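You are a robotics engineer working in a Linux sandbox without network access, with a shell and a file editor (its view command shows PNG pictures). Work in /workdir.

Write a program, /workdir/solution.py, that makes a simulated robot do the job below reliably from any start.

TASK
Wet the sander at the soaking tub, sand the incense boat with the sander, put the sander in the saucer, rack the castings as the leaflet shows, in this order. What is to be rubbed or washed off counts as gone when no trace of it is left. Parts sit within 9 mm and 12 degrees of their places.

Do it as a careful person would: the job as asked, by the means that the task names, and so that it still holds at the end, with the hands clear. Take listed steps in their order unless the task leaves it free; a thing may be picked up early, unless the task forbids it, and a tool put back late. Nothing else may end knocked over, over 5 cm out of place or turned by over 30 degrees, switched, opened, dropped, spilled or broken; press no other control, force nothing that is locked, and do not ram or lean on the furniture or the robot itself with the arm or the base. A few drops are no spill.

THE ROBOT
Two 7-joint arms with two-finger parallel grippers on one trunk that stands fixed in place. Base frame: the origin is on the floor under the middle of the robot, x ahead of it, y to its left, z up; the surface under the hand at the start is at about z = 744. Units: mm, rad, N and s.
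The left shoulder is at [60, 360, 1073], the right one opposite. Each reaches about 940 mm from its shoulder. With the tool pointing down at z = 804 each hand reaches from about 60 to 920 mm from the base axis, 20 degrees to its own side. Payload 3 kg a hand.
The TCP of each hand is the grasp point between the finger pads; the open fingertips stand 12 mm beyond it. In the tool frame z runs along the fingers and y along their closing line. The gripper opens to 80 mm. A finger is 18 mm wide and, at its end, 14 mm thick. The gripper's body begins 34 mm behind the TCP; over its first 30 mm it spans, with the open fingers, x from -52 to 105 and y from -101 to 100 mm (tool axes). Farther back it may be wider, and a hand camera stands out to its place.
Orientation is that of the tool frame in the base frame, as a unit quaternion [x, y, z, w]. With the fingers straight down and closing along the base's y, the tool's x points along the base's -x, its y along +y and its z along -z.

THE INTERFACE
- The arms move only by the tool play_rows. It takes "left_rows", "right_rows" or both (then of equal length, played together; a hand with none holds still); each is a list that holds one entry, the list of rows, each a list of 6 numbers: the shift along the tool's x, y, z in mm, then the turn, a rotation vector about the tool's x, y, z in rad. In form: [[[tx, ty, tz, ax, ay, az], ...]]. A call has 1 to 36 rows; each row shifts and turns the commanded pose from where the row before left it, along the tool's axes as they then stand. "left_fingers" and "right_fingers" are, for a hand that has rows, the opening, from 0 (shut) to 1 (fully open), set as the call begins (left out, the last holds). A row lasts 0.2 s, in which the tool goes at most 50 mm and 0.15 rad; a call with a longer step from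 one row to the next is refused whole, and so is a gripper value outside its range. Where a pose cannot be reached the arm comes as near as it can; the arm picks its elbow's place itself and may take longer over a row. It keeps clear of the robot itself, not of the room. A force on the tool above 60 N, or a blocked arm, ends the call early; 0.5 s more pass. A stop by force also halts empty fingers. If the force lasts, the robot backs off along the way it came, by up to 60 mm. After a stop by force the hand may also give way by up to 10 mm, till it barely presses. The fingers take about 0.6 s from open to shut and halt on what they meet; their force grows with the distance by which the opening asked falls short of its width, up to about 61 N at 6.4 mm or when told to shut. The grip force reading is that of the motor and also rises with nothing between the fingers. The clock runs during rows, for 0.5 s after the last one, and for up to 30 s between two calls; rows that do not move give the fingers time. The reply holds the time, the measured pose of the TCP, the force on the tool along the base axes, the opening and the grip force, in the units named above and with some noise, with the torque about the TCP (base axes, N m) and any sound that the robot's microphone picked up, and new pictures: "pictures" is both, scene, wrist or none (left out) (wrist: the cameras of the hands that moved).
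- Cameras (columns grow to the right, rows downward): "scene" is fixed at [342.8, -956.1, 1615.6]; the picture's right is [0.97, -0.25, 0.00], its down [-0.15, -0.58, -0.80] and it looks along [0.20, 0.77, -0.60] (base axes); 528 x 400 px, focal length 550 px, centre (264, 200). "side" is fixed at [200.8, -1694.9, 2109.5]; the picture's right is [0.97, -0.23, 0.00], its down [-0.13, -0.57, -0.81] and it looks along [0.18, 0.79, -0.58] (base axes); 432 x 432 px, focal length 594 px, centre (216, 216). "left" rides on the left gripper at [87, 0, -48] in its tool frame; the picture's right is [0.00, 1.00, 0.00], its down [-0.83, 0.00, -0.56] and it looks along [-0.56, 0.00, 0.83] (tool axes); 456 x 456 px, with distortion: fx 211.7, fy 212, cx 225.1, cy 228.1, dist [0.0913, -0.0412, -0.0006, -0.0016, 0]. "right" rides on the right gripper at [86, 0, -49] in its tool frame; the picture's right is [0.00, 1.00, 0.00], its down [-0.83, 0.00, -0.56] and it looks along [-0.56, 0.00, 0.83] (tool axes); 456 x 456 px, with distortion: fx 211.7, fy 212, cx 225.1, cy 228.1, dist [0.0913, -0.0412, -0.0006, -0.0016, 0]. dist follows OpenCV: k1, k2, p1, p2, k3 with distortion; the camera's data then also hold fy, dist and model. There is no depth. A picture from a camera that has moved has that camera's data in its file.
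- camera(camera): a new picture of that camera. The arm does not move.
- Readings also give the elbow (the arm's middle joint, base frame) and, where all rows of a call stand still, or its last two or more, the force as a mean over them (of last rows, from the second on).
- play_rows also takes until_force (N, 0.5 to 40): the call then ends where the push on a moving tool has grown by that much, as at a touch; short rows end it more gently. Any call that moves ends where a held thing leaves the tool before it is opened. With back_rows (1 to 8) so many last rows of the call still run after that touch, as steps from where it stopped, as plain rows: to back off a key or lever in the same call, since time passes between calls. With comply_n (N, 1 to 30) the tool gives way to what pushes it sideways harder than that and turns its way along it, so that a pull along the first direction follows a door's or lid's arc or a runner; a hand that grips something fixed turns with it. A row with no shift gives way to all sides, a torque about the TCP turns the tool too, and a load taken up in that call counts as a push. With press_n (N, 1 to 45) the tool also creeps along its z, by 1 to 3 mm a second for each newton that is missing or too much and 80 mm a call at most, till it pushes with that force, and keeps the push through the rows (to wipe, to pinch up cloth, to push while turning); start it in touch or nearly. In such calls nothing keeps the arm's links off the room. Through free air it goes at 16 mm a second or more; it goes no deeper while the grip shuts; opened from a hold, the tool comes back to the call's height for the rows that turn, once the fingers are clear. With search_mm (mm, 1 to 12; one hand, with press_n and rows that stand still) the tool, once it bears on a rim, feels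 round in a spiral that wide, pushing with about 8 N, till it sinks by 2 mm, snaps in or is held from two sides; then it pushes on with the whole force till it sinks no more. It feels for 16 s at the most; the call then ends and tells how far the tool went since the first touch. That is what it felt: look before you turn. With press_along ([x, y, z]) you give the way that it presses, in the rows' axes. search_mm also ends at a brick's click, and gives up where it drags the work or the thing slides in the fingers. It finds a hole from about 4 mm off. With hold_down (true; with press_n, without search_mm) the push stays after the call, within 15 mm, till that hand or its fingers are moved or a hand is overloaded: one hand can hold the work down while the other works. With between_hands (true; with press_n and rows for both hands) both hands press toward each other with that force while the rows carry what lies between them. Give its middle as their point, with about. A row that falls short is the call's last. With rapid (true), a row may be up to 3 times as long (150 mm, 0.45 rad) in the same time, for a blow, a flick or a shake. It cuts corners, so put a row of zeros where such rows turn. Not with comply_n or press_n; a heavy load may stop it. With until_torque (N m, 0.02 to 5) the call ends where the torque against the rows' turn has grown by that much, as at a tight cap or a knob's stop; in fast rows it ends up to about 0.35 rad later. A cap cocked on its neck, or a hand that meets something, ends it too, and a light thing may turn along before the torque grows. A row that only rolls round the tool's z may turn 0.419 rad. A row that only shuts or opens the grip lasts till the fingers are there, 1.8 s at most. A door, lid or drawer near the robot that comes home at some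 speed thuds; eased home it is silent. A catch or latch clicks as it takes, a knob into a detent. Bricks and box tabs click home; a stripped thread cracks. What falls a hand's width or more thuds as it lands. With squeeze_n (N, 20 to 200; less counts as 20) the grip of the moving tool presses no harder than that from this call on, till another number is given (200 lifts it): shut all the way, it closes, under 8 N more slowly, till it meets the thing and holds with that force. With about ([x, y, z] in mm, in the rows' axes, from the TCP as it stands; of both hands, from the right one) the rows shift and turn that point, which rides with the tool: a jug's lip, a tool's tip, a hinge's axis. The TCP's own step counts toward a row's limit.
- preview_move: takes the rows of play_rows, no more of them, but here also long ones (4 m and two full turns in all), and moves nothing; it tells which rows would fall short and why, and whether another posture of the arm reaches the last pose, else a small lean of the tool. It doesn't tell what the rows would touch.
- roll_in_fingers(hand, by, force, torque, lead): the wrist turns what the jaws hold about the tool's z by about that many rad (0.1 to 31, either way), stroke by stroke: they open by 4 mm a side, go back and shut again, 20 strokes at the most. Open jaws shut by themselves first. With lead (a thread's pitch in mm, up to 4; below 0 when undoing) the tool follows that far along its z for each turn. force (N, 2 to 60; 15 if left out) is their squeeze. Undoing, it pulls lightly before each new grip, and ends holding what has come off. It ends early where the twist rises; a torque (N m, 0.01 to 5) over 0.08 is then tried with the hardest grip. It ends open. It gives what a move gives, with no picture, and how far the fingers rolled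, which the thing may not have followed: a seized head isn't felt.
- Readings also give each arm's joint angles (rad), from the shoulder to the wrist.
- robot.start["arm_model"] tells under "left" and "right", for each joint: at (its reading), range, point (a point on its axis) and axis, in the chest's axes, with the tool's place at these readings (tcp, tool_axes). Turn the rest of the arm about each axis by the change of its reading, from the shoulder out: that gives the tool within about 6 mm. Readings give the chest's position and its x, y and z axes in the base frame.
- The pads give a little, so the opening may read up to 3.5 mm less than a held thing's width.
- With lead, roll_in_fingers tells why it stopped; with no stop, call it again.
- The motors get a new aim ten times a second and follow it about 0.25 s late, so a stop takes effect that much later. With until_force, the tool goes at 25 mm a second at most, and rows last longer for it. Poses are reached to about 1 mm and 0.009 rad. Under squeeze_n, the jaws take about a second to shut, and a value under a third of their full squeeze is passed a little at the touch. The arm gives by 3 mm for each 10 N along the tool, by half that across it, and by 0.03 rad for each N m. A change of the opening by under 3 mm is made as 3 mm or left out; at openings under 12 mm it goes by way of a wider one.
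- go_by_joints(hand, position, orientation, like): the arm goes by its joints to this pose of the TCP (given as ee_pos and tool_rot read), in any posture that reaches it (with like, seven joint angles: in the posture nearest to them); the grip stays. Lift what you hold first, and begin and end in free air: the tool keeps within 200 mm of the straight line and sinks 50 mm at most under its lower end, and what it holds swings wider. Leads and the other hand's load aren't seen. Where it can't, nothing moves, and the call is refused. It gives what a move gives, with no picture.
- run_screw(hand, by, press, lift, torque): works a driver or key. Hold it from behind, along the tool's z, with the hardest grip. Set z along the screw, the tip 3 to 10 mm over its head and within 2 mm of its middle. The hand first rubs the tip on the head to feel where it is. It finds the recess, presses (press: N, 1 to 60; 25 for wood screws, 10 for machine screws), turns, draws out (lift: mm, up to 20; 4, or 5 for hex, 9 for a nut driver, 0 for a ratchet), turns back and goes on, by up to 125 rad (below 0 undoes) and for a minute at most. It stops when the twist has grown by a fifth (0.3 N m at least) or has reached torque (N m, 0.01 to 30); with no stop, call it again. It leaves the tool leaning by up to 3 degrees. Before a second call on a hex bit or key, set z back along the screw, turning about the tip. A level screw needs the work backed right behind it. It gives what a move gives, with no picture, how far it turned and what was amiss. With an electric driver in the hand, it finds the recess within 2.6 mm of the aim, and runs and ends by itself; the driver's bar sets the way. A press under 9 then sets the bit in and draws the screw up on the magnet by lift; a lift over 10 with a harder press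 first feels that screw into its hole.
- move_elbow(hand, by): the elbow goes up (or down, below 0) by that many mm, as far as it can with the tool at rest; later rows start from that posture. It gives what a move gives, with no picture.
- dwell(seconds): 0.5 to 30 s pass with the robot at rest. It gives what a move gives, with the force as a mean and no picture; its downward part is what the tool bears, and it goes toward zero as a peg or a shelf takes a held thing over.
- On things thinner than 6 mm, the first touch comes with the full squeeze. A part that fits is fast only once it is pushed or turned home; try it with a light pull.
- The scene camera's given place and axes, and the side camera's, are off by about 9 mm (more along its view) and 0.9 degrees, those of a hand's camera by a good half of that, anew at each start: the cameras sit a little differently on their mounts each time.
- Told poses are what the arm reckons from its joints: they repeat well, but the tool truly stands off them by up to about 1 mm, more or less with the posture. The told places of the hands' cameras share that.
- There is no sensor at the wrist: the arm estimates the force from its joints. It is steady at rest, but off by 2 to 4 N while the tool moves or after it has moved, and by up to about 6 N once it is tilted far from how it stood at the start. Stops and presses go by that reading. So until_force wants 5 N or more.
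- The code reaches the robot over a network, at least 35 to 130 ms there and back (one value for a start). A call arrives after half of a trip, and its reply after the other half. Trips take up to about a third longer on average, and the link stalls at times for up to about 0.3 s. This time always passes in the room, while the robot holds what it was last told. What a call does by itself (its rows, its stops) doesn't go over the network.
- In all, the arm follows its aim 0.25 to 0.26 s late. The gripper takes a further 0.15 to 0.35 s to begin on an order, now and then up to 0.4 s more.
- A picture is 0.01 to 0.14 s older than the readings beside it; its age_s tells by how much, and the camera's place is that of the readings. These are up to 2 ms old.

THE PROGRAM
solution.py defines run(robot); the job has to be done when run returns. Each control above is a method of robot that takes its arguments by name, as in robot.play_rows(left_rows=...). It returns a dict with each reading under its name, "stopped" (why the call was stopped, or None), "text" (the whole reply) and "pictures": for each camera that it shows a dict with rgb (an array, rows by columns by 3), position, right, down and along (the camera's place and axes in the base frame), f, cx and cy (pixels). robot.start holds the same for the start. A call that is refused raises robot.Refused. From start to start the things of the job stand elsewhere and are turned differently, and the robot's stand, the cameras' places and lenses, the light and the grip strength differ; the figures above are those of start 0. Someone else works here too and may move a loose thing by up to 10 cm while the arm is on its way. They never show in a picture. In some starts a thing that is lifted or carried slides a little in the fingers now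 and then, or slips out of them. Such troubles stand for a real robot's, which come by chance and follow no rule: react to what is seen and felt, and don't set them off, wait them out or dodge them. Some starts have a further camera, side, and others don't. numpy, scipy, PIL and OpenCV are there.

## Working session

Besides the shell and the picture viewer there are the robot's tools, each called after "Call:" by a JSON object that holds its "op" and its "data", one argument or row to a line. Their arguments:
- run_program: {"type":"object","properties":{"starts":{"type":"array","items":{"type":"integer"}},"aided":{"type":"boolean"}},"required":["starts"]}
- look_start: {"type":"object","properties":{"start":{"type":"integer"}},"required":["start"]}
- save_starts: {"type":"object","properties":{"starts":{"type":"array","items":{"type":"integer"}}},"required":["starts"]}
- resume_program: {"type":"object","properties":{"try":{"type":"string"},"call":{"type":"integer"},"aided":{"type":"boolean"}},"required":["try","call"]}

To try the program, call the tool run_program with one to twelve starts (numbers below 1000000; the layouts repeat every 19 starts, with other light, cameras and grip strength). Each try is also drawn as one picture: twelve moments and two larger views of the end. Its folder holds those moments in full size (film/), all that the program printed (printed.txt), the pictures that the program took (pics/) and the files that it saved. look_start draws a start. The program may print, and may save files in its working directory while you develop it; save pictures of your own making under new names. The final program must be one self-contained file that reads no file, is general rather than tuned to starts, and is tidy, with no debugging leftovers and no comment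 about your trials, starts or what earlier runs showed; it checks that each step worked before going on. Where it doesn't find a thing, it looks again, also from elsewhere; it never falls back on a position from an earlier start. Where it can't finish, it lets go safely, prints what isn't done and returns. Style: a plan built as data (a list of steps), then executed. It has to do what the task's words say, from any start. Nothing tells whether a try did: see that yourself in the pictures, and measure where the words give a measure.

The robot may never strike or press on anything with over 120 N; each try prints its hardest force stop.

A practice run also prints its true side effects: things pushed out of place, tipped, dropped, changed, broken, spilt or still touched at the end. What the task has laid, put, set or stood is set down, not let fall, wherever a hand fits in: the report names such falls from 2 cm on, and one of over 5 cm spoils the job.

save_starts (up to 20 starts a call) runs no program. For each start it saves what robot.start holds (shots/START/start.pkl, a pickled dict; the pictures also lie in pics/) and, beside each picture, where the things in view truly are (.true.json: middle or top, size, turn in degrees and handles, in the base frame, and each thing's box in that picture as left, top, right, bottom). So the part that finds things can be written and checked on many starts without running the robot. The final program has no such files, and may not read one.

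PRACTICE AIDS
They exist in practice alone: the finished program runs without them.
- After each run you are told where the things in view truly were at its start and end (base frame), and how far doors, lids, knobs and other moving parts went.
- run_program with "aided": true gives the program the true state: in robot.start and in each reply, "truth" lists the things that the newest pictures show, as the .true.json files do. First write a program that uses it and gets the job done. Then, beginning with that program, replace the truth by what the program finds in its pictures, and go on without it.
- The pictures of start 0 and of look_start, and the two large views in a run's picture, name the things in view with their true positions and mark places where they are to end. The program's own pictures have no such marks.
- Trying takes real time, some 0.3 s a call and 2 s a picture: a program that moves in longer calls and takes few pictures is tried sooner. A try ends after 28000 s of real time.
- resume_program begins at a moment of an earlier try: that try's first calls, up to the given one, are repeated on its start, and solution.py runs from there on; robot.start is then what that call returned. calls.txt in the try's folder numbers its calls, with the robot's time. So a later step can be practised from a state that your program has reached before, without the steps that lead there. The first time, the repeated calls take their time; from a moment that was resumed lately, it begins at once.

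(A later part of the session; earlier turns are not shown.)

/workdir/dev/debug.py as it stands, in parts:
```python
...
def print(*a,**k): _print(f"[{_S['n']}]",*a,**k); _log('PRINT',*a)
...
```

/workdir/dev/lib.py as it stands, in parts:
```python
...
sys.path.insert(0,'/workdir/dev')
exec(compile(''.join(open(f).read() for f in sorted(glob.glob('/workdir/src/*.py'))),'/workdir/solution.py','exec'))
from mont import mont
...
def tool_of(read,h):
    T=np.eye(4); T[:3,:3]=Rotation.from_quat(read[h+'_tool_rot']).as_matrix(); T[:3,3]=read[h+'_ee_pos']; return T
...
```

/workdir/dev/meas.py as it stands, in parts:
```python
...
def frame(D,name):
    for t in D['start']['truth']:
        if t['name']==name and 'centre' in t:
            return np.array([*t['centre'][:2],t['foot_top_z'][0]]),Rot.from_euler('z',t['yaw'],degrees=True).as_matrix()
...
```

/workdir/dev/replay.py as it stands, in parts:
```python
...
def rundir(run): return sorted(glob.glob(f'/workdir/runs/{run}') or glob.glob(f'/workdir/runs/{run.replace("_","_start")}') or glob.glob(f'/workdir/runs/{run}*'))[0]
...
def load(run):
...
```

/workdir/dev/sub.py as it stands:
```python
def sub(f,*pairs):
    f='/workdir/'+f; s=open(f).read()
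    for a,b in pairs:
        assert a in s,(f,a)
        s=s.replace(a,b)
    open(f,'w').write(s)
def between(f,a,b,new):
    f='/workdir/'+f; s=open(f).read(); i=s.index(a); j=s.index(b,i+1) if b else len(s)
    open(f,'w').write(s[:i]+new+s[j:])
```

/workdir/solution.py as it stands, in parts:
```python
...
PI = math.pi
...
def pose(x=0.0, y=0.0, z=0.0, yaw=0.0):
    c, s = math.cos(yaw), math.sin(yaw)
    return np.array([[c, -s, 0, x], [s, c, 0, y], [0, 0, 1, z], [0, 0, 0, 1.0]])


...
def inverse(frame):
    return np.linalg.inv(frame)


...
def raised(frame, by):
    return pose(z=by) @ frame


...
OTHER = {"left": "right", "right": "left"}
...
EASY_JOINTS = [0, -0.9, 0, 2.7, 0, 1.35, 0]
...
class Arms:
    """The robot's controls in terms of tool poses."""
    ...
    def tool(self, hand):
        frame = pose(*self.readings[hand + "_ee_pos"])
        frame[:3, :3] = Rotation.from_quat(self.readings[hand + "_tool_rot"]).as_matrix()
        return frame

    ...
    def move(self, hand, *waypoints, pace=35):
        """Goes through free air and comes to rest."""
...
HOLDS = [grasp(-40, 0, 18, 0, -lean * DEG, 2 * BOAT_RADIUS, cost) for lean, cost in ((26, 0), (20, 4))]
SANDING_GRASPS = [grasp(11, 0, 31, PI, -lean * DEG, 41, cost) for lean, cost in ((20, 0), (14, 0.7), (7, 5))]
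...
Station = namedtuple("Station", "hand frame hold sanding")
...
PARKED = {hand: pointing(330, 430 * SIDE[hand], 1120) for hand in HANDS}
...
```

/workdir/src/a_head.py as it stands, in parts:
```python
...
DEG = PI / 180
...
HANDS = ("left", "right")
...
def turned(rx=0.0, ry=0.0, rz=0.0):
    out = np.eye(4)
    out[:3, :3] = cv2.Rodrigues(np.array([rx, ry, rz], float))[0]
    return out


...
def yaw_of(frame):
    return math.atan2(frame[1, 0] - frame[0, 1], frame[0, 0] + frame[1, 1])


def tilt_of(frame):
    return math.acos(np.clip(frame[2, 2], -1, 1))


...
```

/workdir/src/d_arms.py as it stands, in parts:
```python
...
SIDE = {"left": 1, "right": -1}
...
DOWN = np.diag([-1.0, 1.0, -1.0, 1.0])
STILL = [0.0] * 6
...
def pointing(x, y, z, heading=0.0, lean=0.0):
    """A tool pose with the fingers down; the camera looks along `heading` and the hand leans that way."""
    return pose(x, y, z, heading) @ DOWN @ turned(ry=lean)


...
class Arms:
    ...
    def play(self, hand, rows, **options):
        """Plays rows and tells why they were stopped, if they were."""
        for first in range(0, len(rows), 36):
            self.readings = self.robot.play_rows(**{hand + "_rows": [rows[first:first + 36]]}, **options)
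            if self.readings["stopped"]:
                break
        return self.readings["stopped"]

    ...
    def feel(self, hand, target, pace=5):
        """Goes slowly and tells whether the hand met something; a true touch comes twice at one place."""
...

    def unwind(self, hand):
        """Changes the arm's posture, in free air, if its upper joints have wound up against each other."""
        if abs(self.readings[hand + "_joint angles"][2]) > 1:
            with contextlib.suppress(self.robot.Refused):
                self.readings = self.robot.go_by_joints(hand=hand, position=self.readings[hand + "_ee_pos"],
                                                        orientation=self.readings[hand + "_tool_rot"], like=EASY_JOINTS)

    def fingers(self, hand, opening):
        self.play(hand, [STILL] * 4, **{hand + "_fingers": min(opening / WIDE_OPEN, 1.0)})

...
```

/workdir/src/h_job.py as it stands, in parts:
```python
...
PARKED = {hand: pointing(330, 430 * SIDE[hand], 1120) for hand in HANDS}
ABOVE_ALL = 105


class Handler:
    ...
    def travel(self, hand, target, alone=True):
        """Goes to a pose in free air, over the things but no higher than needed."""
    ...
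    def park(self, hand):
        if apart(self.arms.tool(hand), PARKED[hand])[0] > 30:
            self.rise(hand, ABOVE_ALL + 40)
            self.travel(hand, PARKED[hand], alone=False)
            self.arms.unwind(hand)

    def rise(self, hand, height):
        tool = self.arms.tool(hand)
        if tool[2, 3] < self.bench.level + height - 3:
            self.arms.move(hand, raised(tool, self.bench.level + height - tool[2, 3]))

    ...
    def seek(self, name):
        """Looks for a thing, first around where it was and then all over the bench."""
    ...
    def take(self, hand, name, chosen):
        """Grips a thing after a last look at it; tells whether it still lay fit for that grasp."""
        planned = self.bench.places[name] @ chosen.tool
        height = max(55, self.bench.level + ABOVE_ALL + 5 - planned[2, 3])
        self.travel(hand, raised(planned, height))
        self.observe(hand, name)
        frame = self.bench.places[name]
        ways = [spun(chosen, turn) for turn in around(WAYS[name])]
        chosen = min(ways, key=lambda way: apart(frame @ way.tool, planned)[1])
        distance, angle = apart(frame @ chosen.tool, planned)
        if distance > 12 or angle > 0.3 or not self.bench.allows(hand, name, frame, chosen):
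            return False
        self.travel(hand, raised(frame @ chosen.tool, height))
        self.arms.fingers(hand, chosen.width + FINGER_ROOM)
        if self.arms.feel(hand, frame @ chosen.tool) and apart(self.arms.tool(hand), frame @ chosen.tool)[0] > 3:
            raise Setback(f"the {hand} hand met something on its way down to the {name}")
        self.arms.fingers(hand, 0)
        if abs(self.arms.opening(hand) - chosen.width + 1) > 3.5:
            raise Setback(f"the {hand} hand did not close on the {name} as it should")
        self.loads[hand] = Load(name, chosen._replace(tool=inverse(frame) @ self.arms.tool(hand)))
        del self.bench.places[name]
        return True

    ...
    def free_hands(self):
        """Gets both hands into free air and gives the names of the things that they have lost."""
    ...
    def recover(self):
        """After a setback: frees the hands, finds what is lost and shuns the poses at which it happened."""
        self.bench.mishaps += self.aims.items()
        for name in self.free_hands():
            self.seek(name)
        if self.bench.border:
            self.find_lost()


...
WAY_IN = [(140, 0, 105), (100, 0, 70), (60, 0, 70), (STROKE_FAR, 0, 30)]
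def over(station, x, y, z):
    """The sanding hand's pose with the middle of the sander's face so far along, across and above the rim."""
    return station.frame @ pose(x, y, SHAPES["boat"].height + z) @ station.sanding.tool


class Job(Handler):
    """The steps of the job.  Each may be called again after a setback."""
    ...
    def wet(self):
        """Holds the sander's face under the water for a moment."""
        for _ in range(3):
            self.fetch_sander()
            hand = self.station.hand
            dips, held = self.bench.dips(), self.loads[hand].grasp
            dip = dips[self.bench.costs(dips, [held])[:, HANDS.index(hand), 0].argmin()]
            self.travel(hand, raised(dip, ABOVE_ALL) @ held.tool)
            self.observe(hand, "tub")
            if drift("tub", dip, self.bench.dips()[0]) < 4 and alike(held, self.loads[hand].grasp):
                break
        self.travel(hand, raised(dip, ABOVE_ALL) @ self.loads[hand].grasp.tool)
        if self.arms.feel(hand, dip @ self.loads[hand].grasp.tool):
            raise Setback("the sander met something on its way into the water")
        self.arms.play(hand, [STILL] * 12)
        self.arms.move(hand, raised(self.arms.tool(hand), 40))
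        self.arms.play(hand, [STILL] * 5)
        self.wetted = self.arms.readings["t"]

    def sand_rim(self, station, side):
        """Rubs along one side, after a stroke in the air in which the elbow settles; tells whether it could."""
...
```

```bash
cd /workdir/dev && python3 - <<'E'
from replay import *
for d in sorted(glob.glob('/workdir/runs/03[46]_start*')+glob.glob('/workdir/runs/026_start*')):
    start,log=pickle.load(open(d+'/log.pkl','rb'))
    for h in HANDS:
        prev=None;hist=[]
        for i,(k,kw,o) in enumerate(log,1):
            if h+'_joint angles' not in o: continue
            j=np.array(o[h+'_joint angles']); t=tool_of(o,h)
            s=f"{i} {k[:6]} {np.round(t[:3,3]).astype(int).tolist()} hd{yaw_of(t@DOWN)/DEG:.0f} T{tilt_of(t@DOWN)/DEG:.0f} {j.round(1).tolist()}"
            if prev is not None and (abs(j[2])>1.4)!=(abs(prev[0][2])>1.4): print(d[-11:],h[0],'IN ' if abs(j[2])>1.4 else 'OUT',prev[1],'->',s)
            prev=(j,s)
E
```

```text
026_start23 r IN  74 play_r [391, -376, 902] hd45 T14 [0.5, -0.4, -0.7, 3.0, -0.2, 0.3, -0.8] -> 75 play_r [455, -312, 827] hd45 T14 [2.3, -0.2, -2.2, 2.8, 0.2, 0.0, -1.0]
026_start23 r OUT 99 play_r [447, -305, 809] hd45 T14 [2.4, -0.3, -2.4, 2.8, 0.1, -0.1, -0.8] -> 100 play_r [391, -377, 902] hd45 T14 [0.5, -0.4, -0.8, 3.0, -0.3, 0.3, -0.7]
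026_start23 r IN  146 move_e [390, -375, 902] hd44 T14 [0.5, -0.5, -0.8, 3.0, -0.4, 0.3, -0.7] -> 147 play_r [454, -312, 826] hd45 T14 [2.3, -0.2, -2.2, 2.8, 0.1, 0.0, -0.9]
026_start23 r OUT 171 play_r [445, -304, 809] hd45 T14 [2.5, -0.3, -2.4, 2.8, 0.1, -0.1, -0.8] -> 172 play_r [389, -377, 902] hd44 T14 [0.5, -0.5, -0.8, 3.0, -0.4, 0.3, -0.7]
026_start25 l IN  264 play_r [436, 335, 885] hd-6 T15 [-0.3, -0.2, 0.5, 2.9, 0.5, 0.1, -0.4] -> 266 play_r [464, 296, 885] hd72 T15 [-1.2, -0.4, 1.6, 2.7, 0.4, 0.5, 1.3]
026_start25 l OUT 266 play_r [464, 296, 885] hd72 T15 [-1.2, -0.4, 1.6, 2.7, 0.4, 0.5, 1.3] -> 267 move_e [464, 296, 885] hd72 T15 [-1.1, -0.2, 1.4, 2.7, -0.1, 0.5, 1.6]
026_start29 l IN  277 play_r [420, 262, 865] hd-17 T15 [-0.0, -0.1, 0.4, 2.9, 0.5, 0.0, -0.4] -> 279 play_r [438, 220, 866] hd61 T15 [-1.1, -0.4, 1.7, 2.7, 0.3, 0.4, 1.4]
026_start29 l OUT 289 play_r [439, 220, 876] hd61 T15 [-1.0, -0.2, 1.4, 2.7, -0.1, 0.4, 1.6] -> 290 play_r [329, 431, 1119] hd0 T0 [-0.2, -0.9, -0.0, 2.7, -0.0, 1.4, -0.2]
034_start33 r IN  147 move_e [332, -432, 1119] hd0 T0 [-0.6, -0.9, 0.2, 2.7, 0.2, 1.4, -0.5] -> 148 play_r [513, 178, 920] hd20 T13 [-1.5, -0.8, 2.3, 1.7, 0.7, 0.8, 0.2]
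034_start33 r OUT 158 play_r [535, 250, 885] hd22 T15 [-1.7, -1.0, 2.4, 1.4, 0.6, 0.8, 0.3] -> 159 play_r [350, -359, 1094] hd2 T2 [-0.4, -0.9, 0.3, 2.8, 0.3, 1.3, -0.3]
034_start36 l IN  86 play_r [660, -55, 879] hd-121 T14 [-0.2, 1.4, 1.4, 1.3, -1.1, 1.3, -1.1] -> 87 play_r [329, 430, 1120] hd0 T0 [-2.3, 1.4, 2.4, 2.6, -0.7, 1.7, 0.6]
034_start36 l OUT 114 move_e [329, 429, 1120] hd0 T0 [-2.8, 1.0, 2.7, 2.7, -0.4, 1.4, 0.2] -> 115 play_r [566, 243, 891] hd-68 T14 [-1.2, 0.7, 1.3, 2.4, -0.8, 0.6, -0.5]
034_start36 l IN  142 play_r [632, -50, 784] hd-136 T14 [-0.3, 1.6, 1.3, 1.4, -1.3, 1.3, -1.3] -> 143 play_r [632, -51, 784] hd-136 T14 [-0.3, 1.7, 1.5, 1.4, -1.4, 1.4, -1.3]
034_start36 l OUT 150 play_r [632, -51, 798] hd-135 T14 [-0.3, 1.6, 1.4, 1.4, -1.3, 1.3, -1.3] -> 151 play_r [629, -54, 800] hd-135 T14 [-0.3, 1.6, 1.4, 1.4, -1.3, 1.3, -1.3]
034_start36 l IN  151 play_r [629, -54, 800] hd-135 T14 [-0.3, 1.6, 1.4, 1.4, -1.3, 1.3, -1.3] -> 152 play_r [631, -52, 784] hd-135 T14 [-0.3, 1.6, 1.4, 1.4, -1.4, 1.3, -1.3]
034_start36 l OUT 152 play_r [631, -52, 784] hd-135 T14 [-0.3, 1.6, 1.4, 1.4, -1.4, 1.3, -1.3] -> 153 play_r [631, -52, 784] hd-135 T14 [-0.3, 1.6, 1.4, 1.4, -1.3, 1.3, -1.3]
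034_start36 l IN  153 play_r [631, -52, 784] hd-135 T14 [-0.3, 1.6, 1.4, 1.4, -1.3, 1.3, -1.3] -> 154 play_r [627, -56, 784] hd-135 T14 [-0.3, 1.7, 1.5, 1.4, -1.5, 1.4, -1.3]
034_start36 l OUT 184 move_e [328, 430, 1118] hd0 T0 [-2.8, 1.0, 2.7, 2.7, -0.4, 1.4, 0.1] -> 185 play_r [566, 242, 891] hd-67 T14 [-1.2, 0.7, 1.3, 2.4, -0.8, 0.6, -0.5]
036_start42 r IN  99 play_r [446, -304, 808] hd46 T14 [-0.7, 0.3, 0.7, 2.8, 0.1, -0.1, -0.9] -> 100 play_r [392, -377, 902] hd46 T14 [-2.6, 0.5, 2.3, 3.0, -0.4, 0.3, -0.7]
036_start42 r OUT 154 move_e [390, -375, 902] hd45 T14 [-2.7, 0.4, 2.4, 3.0, -0.3, 0.3, -0.7] -> 155 play_r [455, -312, 828] hd45 T14 [-0.9, 0.2, 0.9, 2.8, 0.1, 0.0, -0.9]
036_start42 r IN  179 play_r [446, -304, 808] hd45 T14 [-0.7, 0.3, 0.7, 2.8, -0.1, -0.1, -0.7] -> 180 play_r [391, -376, 903] hd45 T14 [-2.5, 0.5, 2.1, 3.0, -0.6, 0.4, -0.5]
036_start42 r OUT 195 play_r [378, -391, 880] hd85 T15 [-2.7, 0.3, 2.4, 3.0, 0.1, 0.5, -1.8] -> 196 play_r [378, -392, 788] hd84 T15 [-1.2, 0.3, 1.0, 2.9, 0.4, 0.1, -2.1]
036_start42 r IN  201 play_r [378, -392, 887] hd84 T15 [-1.2, -0.5, 1.1, 2.9, 1.1, 0.9, -2.4] -> 203 play_r [496, -270, 855] hd45 T0 [-1.5, -0.7, 1.8, 2.5, 1.1, 0.8, -1.3]
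036_start42 r OUT 314 play_r [514, -531, 886] hd103 T27 [-2.2, -0.3, 1.9, 2.6, -0.5, 0.3, -1.6] -> 316 play_r [379, -380, 915] hd-3 T0 [-0.9, -0.6, 1.0, 2.9, 0.8, 0.8, -0.5]
036_start44 r IN  117 play_r [522, -97, 904] hd45 T14 [-0.5, 0.3, 1.0, 2.4, -0.5, 0.4, 0.0] -> 118 play_r [330, -430, 1120] hd-0 T0 [-2.4, 1.2, 2.5, 2.7, -0.6, 1.6, 0.4]
036_start44 r OUT 160 play_r [529, 275, 894] hd47 T14 [-1.7, -1.0, 2.4, 1.3, 0.8, 0.9, -0.2] -> 161 play_r [355, -340, 1090] hd6 T2 [-0.4, -1.0, 0.4, 2.8, 0.4, 1.3, -0.4]
036_start52 r IN  184 move_e [331, -431, 1118] hd0 T0 [-0.5, -0.9, 0.2, 2.7, 0.2, 1.4, -0.5] -> 185 play_r [488, -96, 875] hd-59 T14 [-1.2, -0.7, 1.9, 2.3, 0.7, 0.7, 1.2]
```

```bash
cd /workdir && grep -n -i -B1 -A1 "go_by" runs/036_start44/calls.txt | head; sed -n 195,200p runs/036_start52/calls.txt; cat src/*.py > solution.py; cat >> solution.py <<'E'

def run(robot):
    a=Arms(robot); h='right'
    def show(s): print(s,a.readings['t'],a.readings[h+'_ee_pos'],a.readings[h+'_joint angles'],a.readings.get('stopped'))
    def go(s,t,like):
        try:
            kw=dict(hand=h,position=t[:3,3].tolist(),orientation=Rotation.from_matrix(t[:3,:3]).as_quat().tolist())
            if like: kw['like']=like
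            a.readings=robot.go_by_joints(**kw); show(s); print([l for l in a.readings['text'].split('\n') if not l.startswith(('left','right','chest'))]); return True
        except robot.Refused as e: print(s,'REFUSED',e)
    show('start')
    try: a.move(h,raised(a.tool(h),150))
    except Setback as e: print(e)
    show('risen')
    go('same',a.tool(h),EASY_JOINTS)
    go('parked',PARKED[h],EASY_JOINTS)
    go('parked again',PARKED[h],[0.3,-0.9,-0.4,2.7,0,1.35,0])
    go('parked again',PARKED[h],EASY_JOINTS)
    go('parked again',PARKED[h],EASY_JOINTS)
E
```

```text
195 587.1 s play_rows
196 588.9 s play_rows
197 589.0 s camera
198 590.6 s play_rows
199 591.8 s play_rows
200 593.2 s play_rows
```

Call:
{"op": "resume_program", "data": {
  "try": "036_start52",
  "call": 198
}}

```text
start 52: the program ran to its end; ended at 603 s after 6 calls; force stops 0; side effects: none; picture: runs/037_start52/film.png
truly, at the start (base frame, mm): sander middle [486.0, 26.0, 759.0], turned 109.0 degrees; soaking tub middle [548.0, 253.0, 781.0], turned 103.0 degrees; incense boat middle [621.0, -10.0, 749.0], turned -119.0 degrees; saucer top [495.0, -107.0, 743.0], turned -59.0 degrees; peg drainer middle [677.0, -253.0, 775.0], turned 12.0 degrees; taper pot middle [619.0, 217.0, 777.0], turned 103.0 degrees; taper pot middle [584.0, 325.0, 777.0], turned 103.0 degrees; cube pot middle [476.0, 289.0, 765.0], turned 103.0 degrees; six-sided pot middle [512.0, 182.0, 770.0], turned 103.0 degrees; saucer middle [495.0, -107.0, 747.0], turned 121.0 degrees; liner flask middle [697.0, -440.0, 793.0], turned -77.0 degrees; soap pump middle [794.0, -460.0, 801.0], turned -77.0 degrees; pump stand middle [804.0, -457.0, 778.0], turned -77.0 degrees; drainer leaflet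 middle [856.0, 106.0, 872.0], turned -77.0 degrees; dispenser sleeve middle [716.0, -523.0, 782.0], turned -77.0 degrees; soap holder middle [608.0, -522.0, 751.0], turned -77.0 degrees
truly, at the end (base frame, mm): sander middle [549.0, 4.0, 759.0], turned 60.0 degrees; soaking tub middle [548.0, 253.0, 781.0], turned 103.0 degrees; incense boat middle [667.0, -52.0, 749.0], turned 86.0 degrees; saucer top [495.0, -107.0, 743.0], turned -59.0 degrees; peg drainer middle [677.0, -253.0, 775.0], turned 12.0 degrees; taper pot middle [620.0, 217.0, 777.0], turned 103.0 degrees; taper pot middle [584.0, 324.0, 777.0], turned 103.0 degrees; cube pot middle [476.0, 289.0, 765.0], turned 103.0 degrees; six-sided pot middle [512.0, 181.0, 770.0], turned 103.0 degrees
start 590.6 [545.1, -0.8, 872.4] [-2.438, -0.661, 2.857, 1.677, -2.363, -0.569, 1.995] None
the right hand fell short: out of reach
risen 591.4 [543.6, -1.6, 881.7] [-2.423, -0.639, 2.84, 1.693, -2.363, -0.571, 1.997] None
same 597.1 [543.5, -1.6, 881.6] [0.627, 0.365, 0.07, 2.239, 0.796, 0.168, -1.121] None
['t: 597.1']
parked 600.0 [329.4, -429.8, 1120.7] [-0.086, -0.934, -0.131, 2.71, -0.108, 1.36, -0.141] None
['t: 600.0']
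parked again 601.1 [329.8, -430.1, 1119.6] [0.106, -0.962, -0.278, 2.705, -0.232, 1.384, -0.012] None
['t: 601.1']
parked again 602.2 [330.0, -429.3, 1120.1] [-0.086, -0.93, -0.129, 2.71, -0.108, 1.36, -0.141] None
['t: 602.2']
parked again 603.0 [329.8, -429.6, 1119.9] [-0.084, -0.932, -0.131, 2.71, -0.11, 1.358, -0.14] None
['t: 603.0']
```

```bash
cd /workdir && sed -n 117,121p runs/036_start44/calls.txt; python3 - <<'E'
s=open('/workdir/solution.py').read()
s=s.replace('''    try: a.move(h,raised(a.tool(h),150))
    except Setback as e: print(e)
    show('risen')
''','''    try: print(robot.go_by_joints(hand=h, position=a.readings[h + "_ee_pos"], orientation=a.readings[h + "_tool_rot"], like=EASY_JOINTS)['text'])
    except robot.Refused as e: print('REFUSED',e)
''')
open('/workdir/solution.py','w').write(s)
E
```

```text
117 365.1 s play_rows
118 371.4 s play_rows
119 372.8 s move_elbow
120 374.7 s play_rows
121 376.3 s play_rows
```

Call:
{"op": "resume_program", "data": {
  "try": "036_start44",
  "call": 119
}}

```text
start 44: the program ran to its end; ended at 373 s after 6 calls; force stops 0; side effects: drain boat is still touched; wet block is still touched; picture: runs/038_start44/film.png
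truly, at the start (base frame, mm): sander middle [595.0, 23.0, 769.0], turned 112.0 degrees; soaking tub middle [540.0, 289.0, 790.0], turned 99.0 degrees; incense boat middle [723.0, 54.0, 759.0], turned -98.0 degrees; saucer top [548.0, -144.0, 752.0], turned 101.0 degrees; peg drainer middle [727.0, -172.0, 785.0], turned -75.0 degrees; taper pot middle [608.0, 247.0, 787.0], turned 99.0 degrees; taper pot middle [582.0, 357.0, 787.0], turned 99.0 degrees; cube pot middle [472.0, 331.0, 775.0], turned 99.0 degrees; six-sided pot middle [498.0, 221.0, 780.0], turned 99.0 degrees; saucer middle [548.0, -144.0, 757.0], turned -79.0 degrees; liner flask middle [719.0, -437.0, 803.0], turned -78.0 degrees; soap pump middle [815.0, -458.0, 811.0], turned -78.0 degrees
truly, at the end (base frame, mm): sander middle [339.0, -430.0, 1108.0], turned 0.0 degrees; soaking tub middle [540.0, 289.0, 790.0], turned 99.0 degrees; incense boat middle [630.0, 10.0, 759.0], turned -135.0 degrees; saucer top [548.0, -144.0, 752.0], turned 101.0 degrees; peg drainer middle [727.0, -172.0, 785.0], turned -75.0 degrees; taper pot middle [609.0, 247.0, 787.0], turned 99.0 degrees; taper pot middle [582.0, 357.0, 787.0], turned 99.0 degrees; cube pot middle [472.0, 331.0, 775.0], turned 99.0 degrees; six-sided pot middle [498.0, 221.0, 780.0], turned 99.0 degrees; saucer middle [548.0, -144.0, 757.0], turned -79.0 degrees; drainer leaflet middle [897.0, 94.0, 881.0], turned -78.0 degrees
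start 372.8 [329.6, -429.5, 1120.2] [-2.855, 1.014, 2.731, 2.695, -0.346, 1.429, 0.113] None
REFUSED it found no way there; nothing moved
same REFUSED it found no way there; nothing moved
parked REFUSED it found no way there; nothing moved
parked again REFUSED it found no way there; nothing moved
parked again REFUSED it found no way there; nothing moved
parked again REFUSED it found no way there; nothing moved
```

```bash
cd /workdir && python3 - <<'E'
import sys; sys.path.insert(0,'dev')
from sub import *
between('src/d_arms.py','    def unwind','    def fingers','''    def wound_up(self, hand):
        """Whether the upper arm or the forearm has rolled so far that the next joint bends the wrong way."""
        return np.abs(self.readings[hand + "_joint angles"])[[2, 4]].max() > PI / 2

    def ease(self, hand, tool):
        """Goes by the joints, in free air, to a pose in an easy posture; tells whether there was a way."""
        try:
            self.readings = self.robot.go_by_joints(hand=hand, position=tool[:3, 3].tolist(), like=EASY_JOINTS,
                                                    orientation=Rotation.from_matrix(tool[:3, :3]).as_quat().tolist())
        except self.robot.Refused:
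            return False
        return True

''')
sub('src/h_job.py',('''            self.arms.unwind(hand)
''','''            self.arms.ease(hand, PARKED[hand])

    def unwind(self, hand):
        """Frees a wound-up arm; its joints turn back best while the upper arm stands upright."""
        if self.arms.wound_up(hand):
            with contextlib.suppress(Setback):
                self.rise(hand, ABOVE_ALL + 40)
                self.travel(hand, UPRIGHT[hand])
            if not self.arms.ease(hand, UPRIGHT[hand]):
                self.arms.ease(hand, raised(self.arms.tool(hand), 80))
'''),
('''ABOVE_ALL = 105
''','''UPRIGHT = {hand: pointing(620, 360 * SIDE[hand], 1100) for hand in HANDS}
ABOVE_ALL = 105
'''),
('''        self.travel(hand, raised(planned, height))
''','''        self.unwind(hand)
        self.travel(hand, raised(planned, height))
'''),
('''            self.travel(hand, raised(dip, ABOVE_ALL) @ held.tool)
''','''            self.unwind(hand)
            self.travel(hand, raised(dip, ABOVE_ALL) @ held.tool)
'''),
('''        for name in self.free_hands():
            self.seek(name)
''','''        lost = self.free_hands()
        for hand in HANDS:
            self.unwind(hand)
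        for name in lost:
            self.seek(name)
'''))
E
cat src/*.py > solution.py; cat >> solution.py <<'E'

def run(robot):
    j=Job(robot); a=j.arms; j.bench.level=749.1
    def show(s): print(s,a.readings['t'],*[(a.readings[h+'_ee_pos'],np.round(a.readings[h+'_joint angles'],1).tolist()) for h in HANDS],'SHORT' if 'short by' in a.readings.get('text','') else '')
    a.play('left',[STILL]); show('start')
    print(a.ease('left',a.tool('left')), a.ease('right',PARKED['right'])); show('eased')
    st=Station('right',pose(630.1,12.0,749.1,-135*DEG),HOLDS[0],SANDING_GRASPS[1])
    a.move('left',raised(st.frame@st.hold.tool,90)); a.fingers('left',71); a.feel('left',st.frame@st.hold.tool); a.fingers('left',0); show('held')
    way=[over(st,*p) for p in WAY_IN]; j.travel('right',way[0],alone=False); a.move('right',*way); show('in')
    for side in (12,-12,12):
        print(j.sand_rim(st,side)); show('rim')
    a.move('right',*way[::-1]); show('out'); j.park('right'); show('parked')
E
```

```text
(no output)
```

Call:
{"op": "resume_program", "data": {
  "try": "036_start44",
  "call": 163
}}

```text
start 44: the program crashed; ended at 504 s after 11 calls; force stops 0; side effects: drain boat is still touched; wet block is still touched; picture: runs/039_start44/film.png
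truly, at the start (base frame, mm): sander middle [595.0, 23.0, 769.0], turned 112.0 degrees; soaking tub middle [540.0, 289.0, 790.0], turned 99.0 degrees; incense boat middle [723.0, 54.0, 759.0], turned -98.0 degrees; saucer top [548.0, -144.0, 752.0], turned 101.0 degrees; peg drainer middle [727.0, -172.0, 785.0], turned -75.0 degrees; taper pot middle [608.0, 247.0, 787.0], turned 99.0 degrees; taper pot middle [582.0, 357.0, 787.0], turned 99.0 degrees; cube pot middle [472.0, 331.0, 775.0], turned 99.0 degrees; six-sided pot middle [498.0, 221.0, 780.0], turned 99.0 degrees; saucer middle [548.0, -144.0, 757.0], turned -79.0 degrees; liner flask middle [719.0, -437.0, 803.0], turned -78.0 degrees; soap pump middle [815.0, -458.0, 811.0], turned -78.0 degrees
truly, at the end (base frame, mm): sander middle [604.0, -30.0, 782.0], turned 45.0 degrees; soaking tub middle [540.0, 289.0, 790.0], turned 99.0 degrees; incense boat middle [674.0, 54.0, 759.0], turned 42.0 degrees; saucer top [548.0, -144.0, 752.0], turned 101.0 degrees; peg drainer middle [727.0, -172.0, 785.0], turned -75.0 degrees; taper pot middle [609.0, 247.0, 787.0], turned 99.0 degrees; taper pot middle [582.0, 357.0, 787.0], turned 99.0 degrees; cube pot middle [472.0, 331.0, 775.0], turned 99.0 degrees; six-sided pot middle [498.0, 221.0, 780.0], turned 99.0 degrees; saucer middle [548.0, -144.0, 757.0], turned -79.0 degrees; drainer leaflet middle [897.0, 94.0, 881.0], turned -78.0 degrees; liner flask middle [719.0, -437.0, 803.0], turned -78.0 degrees
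start 475.4 ([656.9, 39.0, 859.9], [0.6, 0.8, -0.3, 1.5, 0.7, 1.2, -2.3]) ([329.4, -430.6, 1118.0], [-0.6, -1.0, 0.3, 2.7, 0.2, 1.4, -0.5]) 
True True
eased 479.6 ([656.8, 39.2, 860.0], [-0.2, 0.9, 0.7, 1.5, -0.1, 1.1, -1.9]) ([329.8, -430.0, 1120.3], [-0.1, -0.9, -0.1, 2.7, -0.1, 1.4, -0.1]) 
held 488.4 ([658.6, 40.1, 767.3], [-0.1, 1.1, 0.7, 1.5, -0.2, 1.0, -1.9]) ([329.7, -430.1, 1120.2], [-0.1, -0.9, -0.1, 2.7, -0.1, 1.4, -0.1]) 
in 497.8 ([658.8, 40.3, 767.4], [-0.1, 1.1, 0.7, 1.5, -0.2, 1.0, -1.9]) ([587.0, -30.1, 830.2], [0.5, 0.5, 0.1, 2.1, 0.0, 0.3, -0.3]) 
Traceback (most recent call last):
  File "solution.py", line 1787, in run
    print(j.sand_rim(st,side)); show('rim')
          ~~~~~~~~~~^^^^^^^^^
  File "solution.py", line 1656, in sand_rim
    raise Setback("the sander did not meet the boat")
<run_path>.Setback: the sander did not meet the boat
```

```bash
cd /workdir && sed -i 's/pose(630.1,12.0,749.1,-135\*DEG)/pose(660.1,41.5,749.1,-135*DEG)/' solution.py && grep -c 660.1 solution.py
```

```text
1
```

Call:
{"op": "resume_program", "data": {
  "try": "036_start44",
  "call": 220
}}

```text
start 44: the program ran to its end; ended at 720 s after 30 calls; force stops 0; side effects: drain boat is still touched; wet block is still touched; picture: runs/040_start44/film.png
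truly, at the start (base frame, mm): sander middle [595.0, 23.0, 769.0], turned 112.0 degrees; soaking tub middle [540.0, 289.0, 790.0], turned 99.0 degrees; incense boat middle [723.0, 54.0, 759.0], turned -98.0 degrees; saucer top [548.0, -144.0, 752.0], turned 101.0 degrees; peg drainer middle [727.0, -172.0, 785.0], turned -75.0 degrees; taper pot middle [608.0, 247.0, 787.0], turned 99.0 degrees; taper pot middle [582.0, 357.0, 787.0], turned 99.0 degrees; cube pot middle [472.0, 331.0, 775.0], turned 99.0 degrees; six-sided pot middle [498.0, 221.0, 780.0], turned 99.0 degrees; saucer middle [548.0, -144.0, 757.0], turned -79.0 degrees; liner flask middle [719.0, -437.0, 803.0], turned -78.0 degrees; soap pump middle [815.0, -458.0, 811.0], turned -78.0 degrees
truly, at the end (base frame, mm): sander middle [339.0, -430.0, 1108.0], turned 0.0 degrees; soaking tub middle [540.0, 289.0, 790.0], turned 99.0 degrees; incense boat middle [660.0, 42.0, 759.0], turned 44.0 degrees; saucer top [548.0, -144.0, 752.0], turned 101.0 degrees; peg drainer middle [727.0, -172.0, 785.0], turned -75.0 degrees; taper pot middle [609.0, 247.0, 787.0], turned 99.0 degrees; taper pot middle [582.0, 357.0, 787.0], turned 99.0 degrees; cube pot middle [472.0, 331.0, 775.0], turned 99.0 degrees; six-sided pot middle [498.0, 221.0, 780.0], turned 99.0 degrees; drainer leaflet middle [897.0, 94.0, 881.0], turned -78.0 degrees; saucer middle [548.0, -144.0, 757.0], turned -79.0 degrees
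start 618.1 ([687.3, 69.5, 858.2], [0.6, 0.8, -0.3, 1.4, 0.7, 1.3, -2.3]) ([331.7, -431.4, 1118.6], [0.0, -0.9, -0.2, 2.7, -0.2, 1.4, -0.1]) 
True True
eased 621.8 ([687.1, 69.4, 858.5], [-0.2, 1.0, 0.8, 1.4, -0.2, 1.1, -1.9]) ([329.8, -429.7, 1119.7], [-0.1, -0.9, -0.1, 2.7, -0.1, 1.4, -0.1]) 
held 630.8 ([688.1, 69.3, 766.3], [-0.2, 1.2, 0.7, 1.3, -0.3, 1.0, -1.9]) ([329.8, -429.9, 1119.7], [-0.1, -0.9, -0.1, 2.7, -0.1, 1.4, -0.1]) 
in 640.4 ([687.9, 69.3, 766.3], [-0.2, 1.2, 0.7, 1.3, -0.3, 1.0, -1.9]) ([617.4, -2.1, 830.4], [0.5, 0.6, 0.1, 2.0, -0.0, 0.3, -0.2]) 
True
rim 664.1 ([687.7, 69.2, 766.5], [-0.2, 1.2, 0.7, 1.3, -0.3, 1.0, -1.9]) ([624.5, -10.3, 808.1], [0.4, 0.7, 0.1, 1.9, -0.0, 0.3, -0.2]) 
True
rim 688.1 ([687.7, 69.3, 766.4], [-0.2, 1.2, 0.7, 1.3, -0.3, 1.0, -1.9]) ([607.7, 6.6, 808.4], [0.5, 0.7, 0.1, 2.0, -0.1, 0.3, -0.2]) 
True
rim 711.9 ([687.6, 69.4, 766.6], [-0.2, 1.2, 0.7, 1.3, -0.3, 1.0, -1.9]) ([624.2, -10.6, 807.9], [0.4, 0.7, 0.1, 1.9, -0.1, 0.3, -0.2]) 
out 714.7 ([687.7, 69.4, 766.6], [-0.2, 1.2, 0.7, 1.3, -0.3, 1.0, -1.9]) ([554.0, -65.9, 904.8], [0.3, 0.3, 0.2, 2.3, 0.0, 0.3, -0.3]) 
parked 720.1 ([687.6, 69.4, 766.5], [-0.2, 1.2, 0.7, 1.3, -0.3, 1.0, -1.9]) ([329.9, -429.9, 1120.4], [-0.1, -0.9, -0.1, 2.7, -0.1, 1.4, -0.1])
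```

```bash
cd /workdir/dev && cat > fk.py <<'E'
from replay import *
start,_=pickle.load(open(rundir('036_44')+'/log.pkl','rb'))
def fk(h,q):
    m=start['arm_model'][h]; T=np.eye(4)
    for a,p,ax,v in zip(m['at'],m['point'],m['axis'],q): T=T@pose(*p)@turned(*np.multiply(ax,v-a))@pose(*-np.array(p))
    t=pose(*m['tcp']); t[:3,:3]=np.array(m['tool_axes']).T
    return pose(z=1073)@T@t
if __name__=='__main__':
    for h,a,b in (('left',(0.6,0.8,-0.3,1.4,0.7,1.3,-2.3),(-0.2,1.0,0.8,1.4,-0.2,1.1,-1.9)),('right',[-2.423, -0.639, 2.84, 1.693, -2.363, -0.571, 1.997],[0.627, 0.365, 0.07, 2.239, 0.796, 0.168, -1.121])):
        for q in np.linspace(a,b,7): t=fk(h,q); print(t[:3,3].round(),round(tilt_of(t@DOWN)/DEG))
E
python3 fk.py; for r in 034_36 026_27 026_21 026_20; do echo $r; grep -E "station|sand half|PRINT|confirm boat|took" ../runs/${r/_/_start}/log.txt | cut -c1-130 | head -24; done
```

```text
[663.  34. 879.] 29
[653.  42. 844.] 30
[646.  45. 822.] 31
[644.  44. 813.] 31
[649.  40. 817.] 30
[663.  37. 836.] 29
[685.  38. 870.] 28
[544.  -1. 882.] 25
[ 550.  105. 1036.] 47
[ 542.  144. 1221.] 68
[ 563.  100. 1325.] 76
[ 614.   48. 1267.] 66
[ 617.   29. 1080.] 45
[543.  -1. 881.] 25
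034_36
[34 t110] station left (629.2,-85.0,733.9,60) [-26, -14]
[37 t135]   confirm boat True (647.7,-12.6,733.9,-49) 0.9 
[41 t145]   took True 54.3
[51 t162]   confirm boat True (629.4,-84.7,733.9,-121) 0.91 
[60 t186]   took True 40.0
[67 t205] sand half 3
[71 t218]   confirm boat True (629.6,-84.9,733.9,-121) 0.86 
[75 t228]   took True 54.6
[84 t267] PRINT sand the incense boat: the left hand fell short: out of reach
[89 t280] PRINT sand the incense boat: it found no way there; nothing moved
[94 t287] station left (579.2,-85.0,733.9,45) [-26, -14]
[96 t294]   confirm boat True (629.4,-84.4,733.9,-121) 0.94 
[100 t304]   took True 54.3
[111 t320]   confirm boat True (580.2,-85.3,733.9,-136) 0.94 
[122 t348] sand half 3
[127 t362]   confirm boat True (580.0,-85.2,733.9,-135) 0.87 
[131 t372]   took True 54.6
[155 t431] PRINT sand the incense boat: the arms are in each other's way
[159 t443] PRINT sand the incense boat: it found no way there; nothing moved
[164 t451] station left (679.2,-35.0,733.9,45) [-26, -14]
[166 t458]   confirm boat True (580.7,-84.8,733.9,-136) 0.94 
[170 t468]   took True 54.3
[181 t485]   confirm boat True (680.3,-34.9,733.9,-136) 0.94 
[191 t509] PRINT sand the incense boat: the sander met something on its way into the water
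026_27
[33 t109] station left (636.8,-141.4,745.8,75) [-26, -14]
[42 t144]   took True 40.0
[53 t178]   confirm boat True (747.0,-175.9,745.8,-31) 0.84 
[57 t187]   took True 54.8
[67 t204]   confirm boat True (637.3,-141.6,745.8,-105) 0.91 
[76 t229] sand half 3
[80 t244]   confirm boat True (637.4,-141.5,745.8,-105) 0.92 
[84 t254]   took True 54.8
[96 t293] PRINT sand the incense boat: the strokes were cut short: stopped in row 3 (left hand): the arm was blocked (arm near the
[102 t302] station left (616.8,-151.4,745.8,150) [-26, -14]
[107 t316]   confirm boat True (637.2,-140.7,745.8,-105) 0.96 
[111 t326]   took True 54.8
[121 t343]   confirm boat True (617.1,-151.0,745.8,-30) 0.9 
[131 t371] sand half 3
[135 t386]   confirm boat True (617.3,-151.0,745.8,-31) 0.91 
[139 t396]   took True 54.8
[142 t406] PRINT sand the incense boat: the left hand fell short: out of reach
[144 t408] PRINT sand the incense boat: the left hand fell short: out of reach
[146 t410] PRINT sand the incense boat: the left hand fell short: out of reach
[148 t412] PRINT sand the incense boat: the left hand fell short: out of reach
[150 t414] PRINT sand the incense boat: the left hand fell short: out of reach
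[152 t416] PRINT sand the incense boat: the left hand fell short: out of reach
[154 t418] PRINT sand the incense boat: the left hand fell short: out of reach
[156 t420] PRINT free the hands: the left hand fell short: out of reach
026_21
[36 t112] station left (624.9,-0.5,746.0,90) [-26, -14]
[39 t130]   confirm boat True (761.9,38.8,746.0,-123) 0.9 
[43 t140]   took True 54.6
[54 t158]   confirm boat True (624.3,-0.6,746.0,-90) 0.92 
[62 t181]   took True 40.0
[71 t206] sand half 3
[76 t222]   confirm boat True (624.3,-0.7,746.0,-90) 0.89 
[80 t231] PRINT sand the incense boat: the right hand met something on its way down to the boat
[85 t238] sand half 3
[87 t240]   confirm boat True (699.8,-19.6,746.0,-89) 0.77 
[87 t240]   took False 79.7
[89 t243]   confirm boat True (700.0,-19.2,746.0,-89) 0.92 
[93 t253]   took True 54.6
[103 t268]   confirm boat True (625.5,0.4,746.0,-90) 0.92 
[112 t294] sand half 3
[116 t308]   confirm boat True (625.2,0.4,746.0,-90) 0.92 
[120 t318]   took True 54.6
[126 t334] PRINT sand the incense boat: the strokes were cut short: stopped in row 2 (left hand): the arm was blocked (arm near th
[132 t343] station left (724.9,-30.5,746.0,60) [-26, -14]
[136 t357]   confirm boat True (625.2,0.9,746.0,-91) 0.92 
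[140 t367]   took True 54.6
[151 t384]   confirm boat True (725.1,-31.0,746.0,-120) 0.88 
[161 t411] sand half 3
[165 t426]   confirm boat True (724.7,-31.0,746.0,-120) 0.88 
026_20
[34 t112] station right (597.3,-111.2,744.4,-120) [-26, -14]
[37 t138]   confirm boat True (624.0,-93.5,744.4,-26) 0.91 
[41 t148]   took True 54.5
[51 t166]   confirm boat True (597.1,-111.6,744.4,-120) 0.9 
[57 t179]   took True 39.9
[64 t197] sand half 0
[71 t218]   confirm boat True (597.4,-110.8,744.4,-120) 0.86 
[75 t228]   took True 54.5
[107 t338]   confirm boat True (597.4,-111.4,744.4,-121) 0.92 
[110 t343]   confirm boat True (596.8,-111.3,744.4,-120) 0.84 
[113 t349]   confirm boat True (596.6,-112.0,744.4,-121) 0.95 
[118 t361]   took True 54.1
[128 t381]   confirm boat True (597.6,-111.3,744.4,60) 0.89 
[140 t413] sand half 3
[146 t433]   confirm boat True (598.0,-111.1,744.4,60) 0.9 
[150 t443]   took True 54.5
[156 t458] PRINT sand the incense boat: the strokes were cut short: stopped in row 2 (left hand): the arm was blocked (arm near th
[162 t467] station right (557.3,-111.2,744.4,-120) [-26, -14]
[165 t482]   confirm boat True (598.1,-111.6,744.4,59) 0.9 
[169 t492]   took True 54.5
[179 t508]   confirm boat True (557.2,-111.7,744.4,60) 0.91 
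[190 t538] sand half 3
[196 t558]   confirm boat True (557.3,-112.0,744.4,60) 0.89 
[200 t568]   took True 54.5
```

```bash
cd /workdir && cat > dev/exp_hold.py <<'E'

def run(robot):
    j=Job(robot); a=j.arms
    def show(s): print(s,*[np.round(a.readings[h+'_joint angles'],1).tolist() for h in HANDS],'SHORT' if 'short by' in a.readings.get('text','') else '')
    a.play('left',[STILL]); show('start')
    holder=min(HANDS,key=lambda h:a.tool(h)[2,3]); hand=OTHER[holder]
    j.bench.level=a.tool(holder)[2,3]-110
    f=a.tool(holder)@inverse(HOLDS[0].tool)
    st=Station(hand,pose(*f[:2,3],j.bench.level,yaw_of(f)),HOLDS[0],SANDING_GRASPS[1])
    j.unwind(hand); j.park(hand); a.ease(hand,PARKED[hand])
    hover=raised(st.frame@st.hold.tool,150)
    j.travel(holder,hover); print(a.ease(holder,hover)); show('eased')
    a.move(holder,raised(st.frame@st.hold.tool,90)); a.fingers(holder,71); a.feel(holder,st.frame@st.hold.tool); a.fingers(holder,0)
    way=[over(st,*p) for p in WAY_IN]; j.travel(hand,way[0],alone=False); a.move(hand,*way); show('in')
    for side in (12,-12):
        print(j.sand_rim(st,side)); show('rim')
    a.move(hand,*way[::-1]); show('out'); j.park(hand); show('parked')
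E
cat src/*.py dev/exp_hold.py > solution.py
```

```text
(no output)
```

Call:
{"op": "resume_program", "data": {
  "try": "034_start36",
  "call": 70
}}

```text
start 36: the program ran to its end; ended at 302 s after 25 calls; force stops 0; side effects: drain boat is still touched; wet block is still touched; picture: runs/041_start36/film.png
truly, at the start (base frame, mm): sander middle [532.0, -105.0, 753.0], turned -92.0 degrees; soaking tub middle [570.0, 232.0, 775.0], turned 9.0 degrees; incense boat middle [647.0, -13.0, 743.0], turned -49.0 degrees; saucer top [552.0, -235.0, 737.0], turned 107.0 degrees; peg drainer middle [730.0, -267.0, 769.0], turned -73.0 degrees; taper pot middle [529.0, 163.0, 771.0], turned 9.0 degrees; taper pot middle [639.0, 191.0, 771.0], turned 9.0 degrees; cube pot middle [611.0, 301.0, 759.0], turned 9.0 degrees; six-sided pot middle [501.0, 273.0, 764.0], turned 9.0 degrees; saucer middle [552.0, -235.0, 741.0], turned -73.0 degrees
truly, at the end (base frame, mm): sander middle [338.0, 430.0, 1106.0], turned 0.0 degrees; soaking tub middle [570.0, 232.0, 775.0], turned 9.0 degrees; incense boat middle [629.0, -84.0, 743.0], turned -121.0 degrees; saucer top [552.0, -235.0, 737.0], turned 107.0 degrees; peg drainer middle [730.0, -267.0, 769.0], turned -73.0 degrees; taper pot middle [529.0, 163.0, 771.0], turned 9.0 degrees; taper pot middle [639.0, 191.0, 771.0], turned 9.0 degrees; cube pot middle [611.0, 301.0, 759.0], turned 9.0 degrees; six-sided pot middle [501.0, 273.0, 764.0], turned 10.0 degrees; saucer middle [552.0, -235.0, 741.0], turned -73.0 degrees; drainer leaflet middle [929.0, -31.0, 866.0], turned -81.0 degrees; liner flask middle [732.0, -512.0, 787.0], turned -80.0 degrees
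start [-0.3, -0.9, 0.0, 2.7, 0.0, 1.3, -0.3] [0.5, 0.5, -0.1, 2.2, 1.1, 0.3, -1.6] 
True
eased [-0.1, -0.9, -0.1, 2.7, -0.1, 1.4, -0.1] [-0.0, 0.3, 0.4, 2.3, 0.6, 0.3, -1.2] 
in [0.5, 0.9, 0.1, 1.5, 0.3, 0.8, -1.8] [-0.1, 0.8, 0.5, 2.1, 0.5, -0.0, -1.3] 
True
rim [0.2, 0.9, 0.5, 1.5, -0.2, 0.8, -1.5] [-0.1, 0.8, 0.5, 2.2, 0.5, -0.0, -1.3] 
True
rim [0.2, 1.0, 0.5, 1.4, -0.2, 0.8, -1.5] [-0.1, 0.8, 0.5, 2.2, 0.5, -0.0, -1.3] 
out [0.0, 0.8, 0.5, 1.4, -0.1, 1.0, -1.6] [-0.1, 0.8, 0.5, 2.2, 0.5, -0.0, -1.3] 
parked [-0.1, -0.9, -0.1, 2.7, -0.1, 1.4, -0.1] [-0.1, 0.8, 0.5, 2.1, 0.5, -0.0, -1.3]
```

Call:
{"op": "resume_program", "data": {
  "try": "034_start36",
  "call": 126
}}

```text
start 36: the program crashed; ended at 419 s after 19 calls; force stops 0; side effects: drain boat is still touched; wet block is still touched; picture: runs/042_start36/film.png
truly, at the start (base frame, mm): sander middle [532.0, -105.0, 753.0], turned -92.0 degrees; soaking tub middle [570.0, 232.0, 775.0], turned 9.0 degrees; incense boat middle [647.0, -13.0, 743.0], turned -49.0 degrees; saucer top [552.0, -235.0, 737.0], turned 107.0 degrees; peg drainer middle [730.0, -267.0, 769.0], turned -73.0 degrees; taper pot middle [529.0, 163.0, 771.0], turned 9.0 degrees; taper pot middle [639.0, 191.0, 771.0], turned 9.0 degrees; cube pot middle [611.0, 301.0, 759.0], turned 9.0 degrees; six-sided pot middle [501.0, 273.0, 764.0], turned 9.0 degrees; saucer middle [552.0, -235.0, 741.0], turned -73.0 degrees
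truly, at the end (base frame, mm): sander middle [620.0, -56.0, 773.0], turned -136.0 degrees; soaking tub middle [570.0, 232.0, 775.0], turned 9.0 degrees; incense boat middle [579.0, -86.0, 743.0], turned -136.0 degrees; saucer top [552.0, -235.0, 737.0], turned 107.0 degrees; peg drainer middle [730.0, -267.0, 769.0], turned -73.0 degrees; taper pot middle [529.0, 163.0, 771.0], turned 10.0 degrees; taper pot middle [639.0, 191.0, 771.0], turned 10.0 degrees; cube pot middle [611.0, 301.0, 759.0], turned 9.0 degrees; six-sided pot middle [501.0, 273.0, 764.0], turned 10.0 degrees; saucer middle [552.0, -235.0, 741.0], turned -73.0 degrees; drainer leaflet middle [929.0, -31.0, 866.0], turned -81.0 degrees; liner flask middle [732.0, -512.0, 787.0], turned -80.0 degrees
start [-0.5, -0.9, 0.2, 2.7, 0.2, 1.4, -0.4] [0.4, 0.4, 0.2, 2.3, 1.3, 0.0, -1.5] 
True
eased [-0.1, -0.9, -0.1, 2.7, -0.1, 1.4, -0.1] [0.8, 0.2, -0.3, 2.4, 1.1, 0.2, -1.2] 
in [-0.2, 1.3, 1.1, 1.5, -0.9, 1.1, -1.4] [0.7, 0.7, -0.2, 2.1, 2.0, 0.2, -2.1] 
True
rim [-0.3, 1.5, 1.3, 1.5, -1.2, 1.2, -1.3] [0.7, 0.7, -0.2, 2.1, 2.0, 0.2, -2.1] 
Traceback (most recent call last):
  File "solution.py", line 1792, in run
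    print(j.sand_rim(st,side)); show('rim')
          ~~~~~~~~~~^^^^^^^^^
  File "solution.py", line 1656, in sand_rim
    raise Setback("the sander did not meet the boat")
<run_path>.Setback: the sander did not meet the boat
```

Call:
{"op": "resume_program", "data": {
  "try": "026_start27",
  "call": 79
}}

```text
start 27: the program ran to its end; ended at 327 s after 25 calls; force stops 0; side effects: drain boat is still touched; wet block is still touched; picture: runs/043_start27/film.png
truly, at the start (base frame, mm): sander middle [613.0, -123.0, 765.0], turned -157.0 degrees; soaking tub middle [724.0, 94.0, 786.0], turned 84.0 degrees; incense boat middle [746.0, -174.0, 755.0], turned -31.0 degrees; saucer top [595.0, -301.0, 748.0], turned 90.0 degrees; peg drainer middle [753.0, -395.0, 781.0], turned -103.0 degrees; taper pot middle [780.0, 36.0, 783.0], turned 84.0 degrees; taper pot middle [782.0, 149.0, 783.0], turned 84.0 degrees; cube pot middle [669.0, 152.0, 771.0], turned 84.0 degrees; six-sided pot middle [666.0, 39.0, 776.0], turned 84.0 degrees; saucer middle [595.0, -301.0, 753.0], turned -90.0 degrees; liner flask middle [664.0, -662.0, 799.0], turned -96.0 degrees
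truly, at the end (base frame, mm): sander middle [337.0, 430.0, 1106.0], turned 180.0 degrees; soaking tub middle [724.0, 94.0, 786.0], turned 84.0 degrees; incense boat middle [637.0, -141.0, 755.0], turned -105.0 degrees; saucer top [595.0, -301.0, 748.0], turned 90.0 degrees; peg drainer middle [753.0, -395.0, 781.0], turned -103.0 degrees; taper pot middle [780.0, 36.0, 783.0], turned 84.0 degrees; taper pot middle [783.0, 149.0, 783.0], turned 84.0 degrees; cube pot middle [669.0, 152.0, 771.0], turned 84.0 degrees; six-sided pot middle [666.0, 39.0, 776.0], turned 84.0 degrees; saucer middle [595.0, -301.0, 753.0], turned -90.0 degrees; drainer leaflet middle [992.0, -198.0, 877.0], turned -96.0 degrees
start [-0.3, -0.9, 0.0, 2.7, 0.0, 1.4, -0.3] [0.6, 0.4, -0.3, 2.1, 1.0, 0.6, -1.9] 
True
eased [-0.1, -0.9, -0.1, 2.7, -0.1, 1.4, -0.1] [-0.6, 0.4, 0.8, 2.2, 0.2, 0.4, -1.3] 
in [0.5, 0.9, 0.1, 1.4, 0.2, 0.8, -1.4] [-0.4, 0.8, 0.6, 2.1, 0.1, 0.2, -1.3] 
True
rim [0.5, 0.9, 0.2, 1.5, 0.1, 0.7, -1.4] [-0.4, 0.8, 0.6, 2.1, 0.1, 0.2, -1.3] 
True
rim [0.4, 1.0, 0.2, 1.3, 0.1, 0.8, -1.3] [-0.4, 0.8, 0.6, 2.1, 0.1, 0.2, -1.3] 
out [0.3, 0.7, 0.2, 1.6, 0.1, 0.9, -1.4] [-0.4, 0.8, 0.6, 2.1, 0.1, 0.2, -1.3] 
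parked [-0.1, -0.9, -0.1, 2.7, -0.1, 1.4, -0.2] [-0.4, 0.8, 0.6, 2.1, 0.1, 0.2, -1.3]
```

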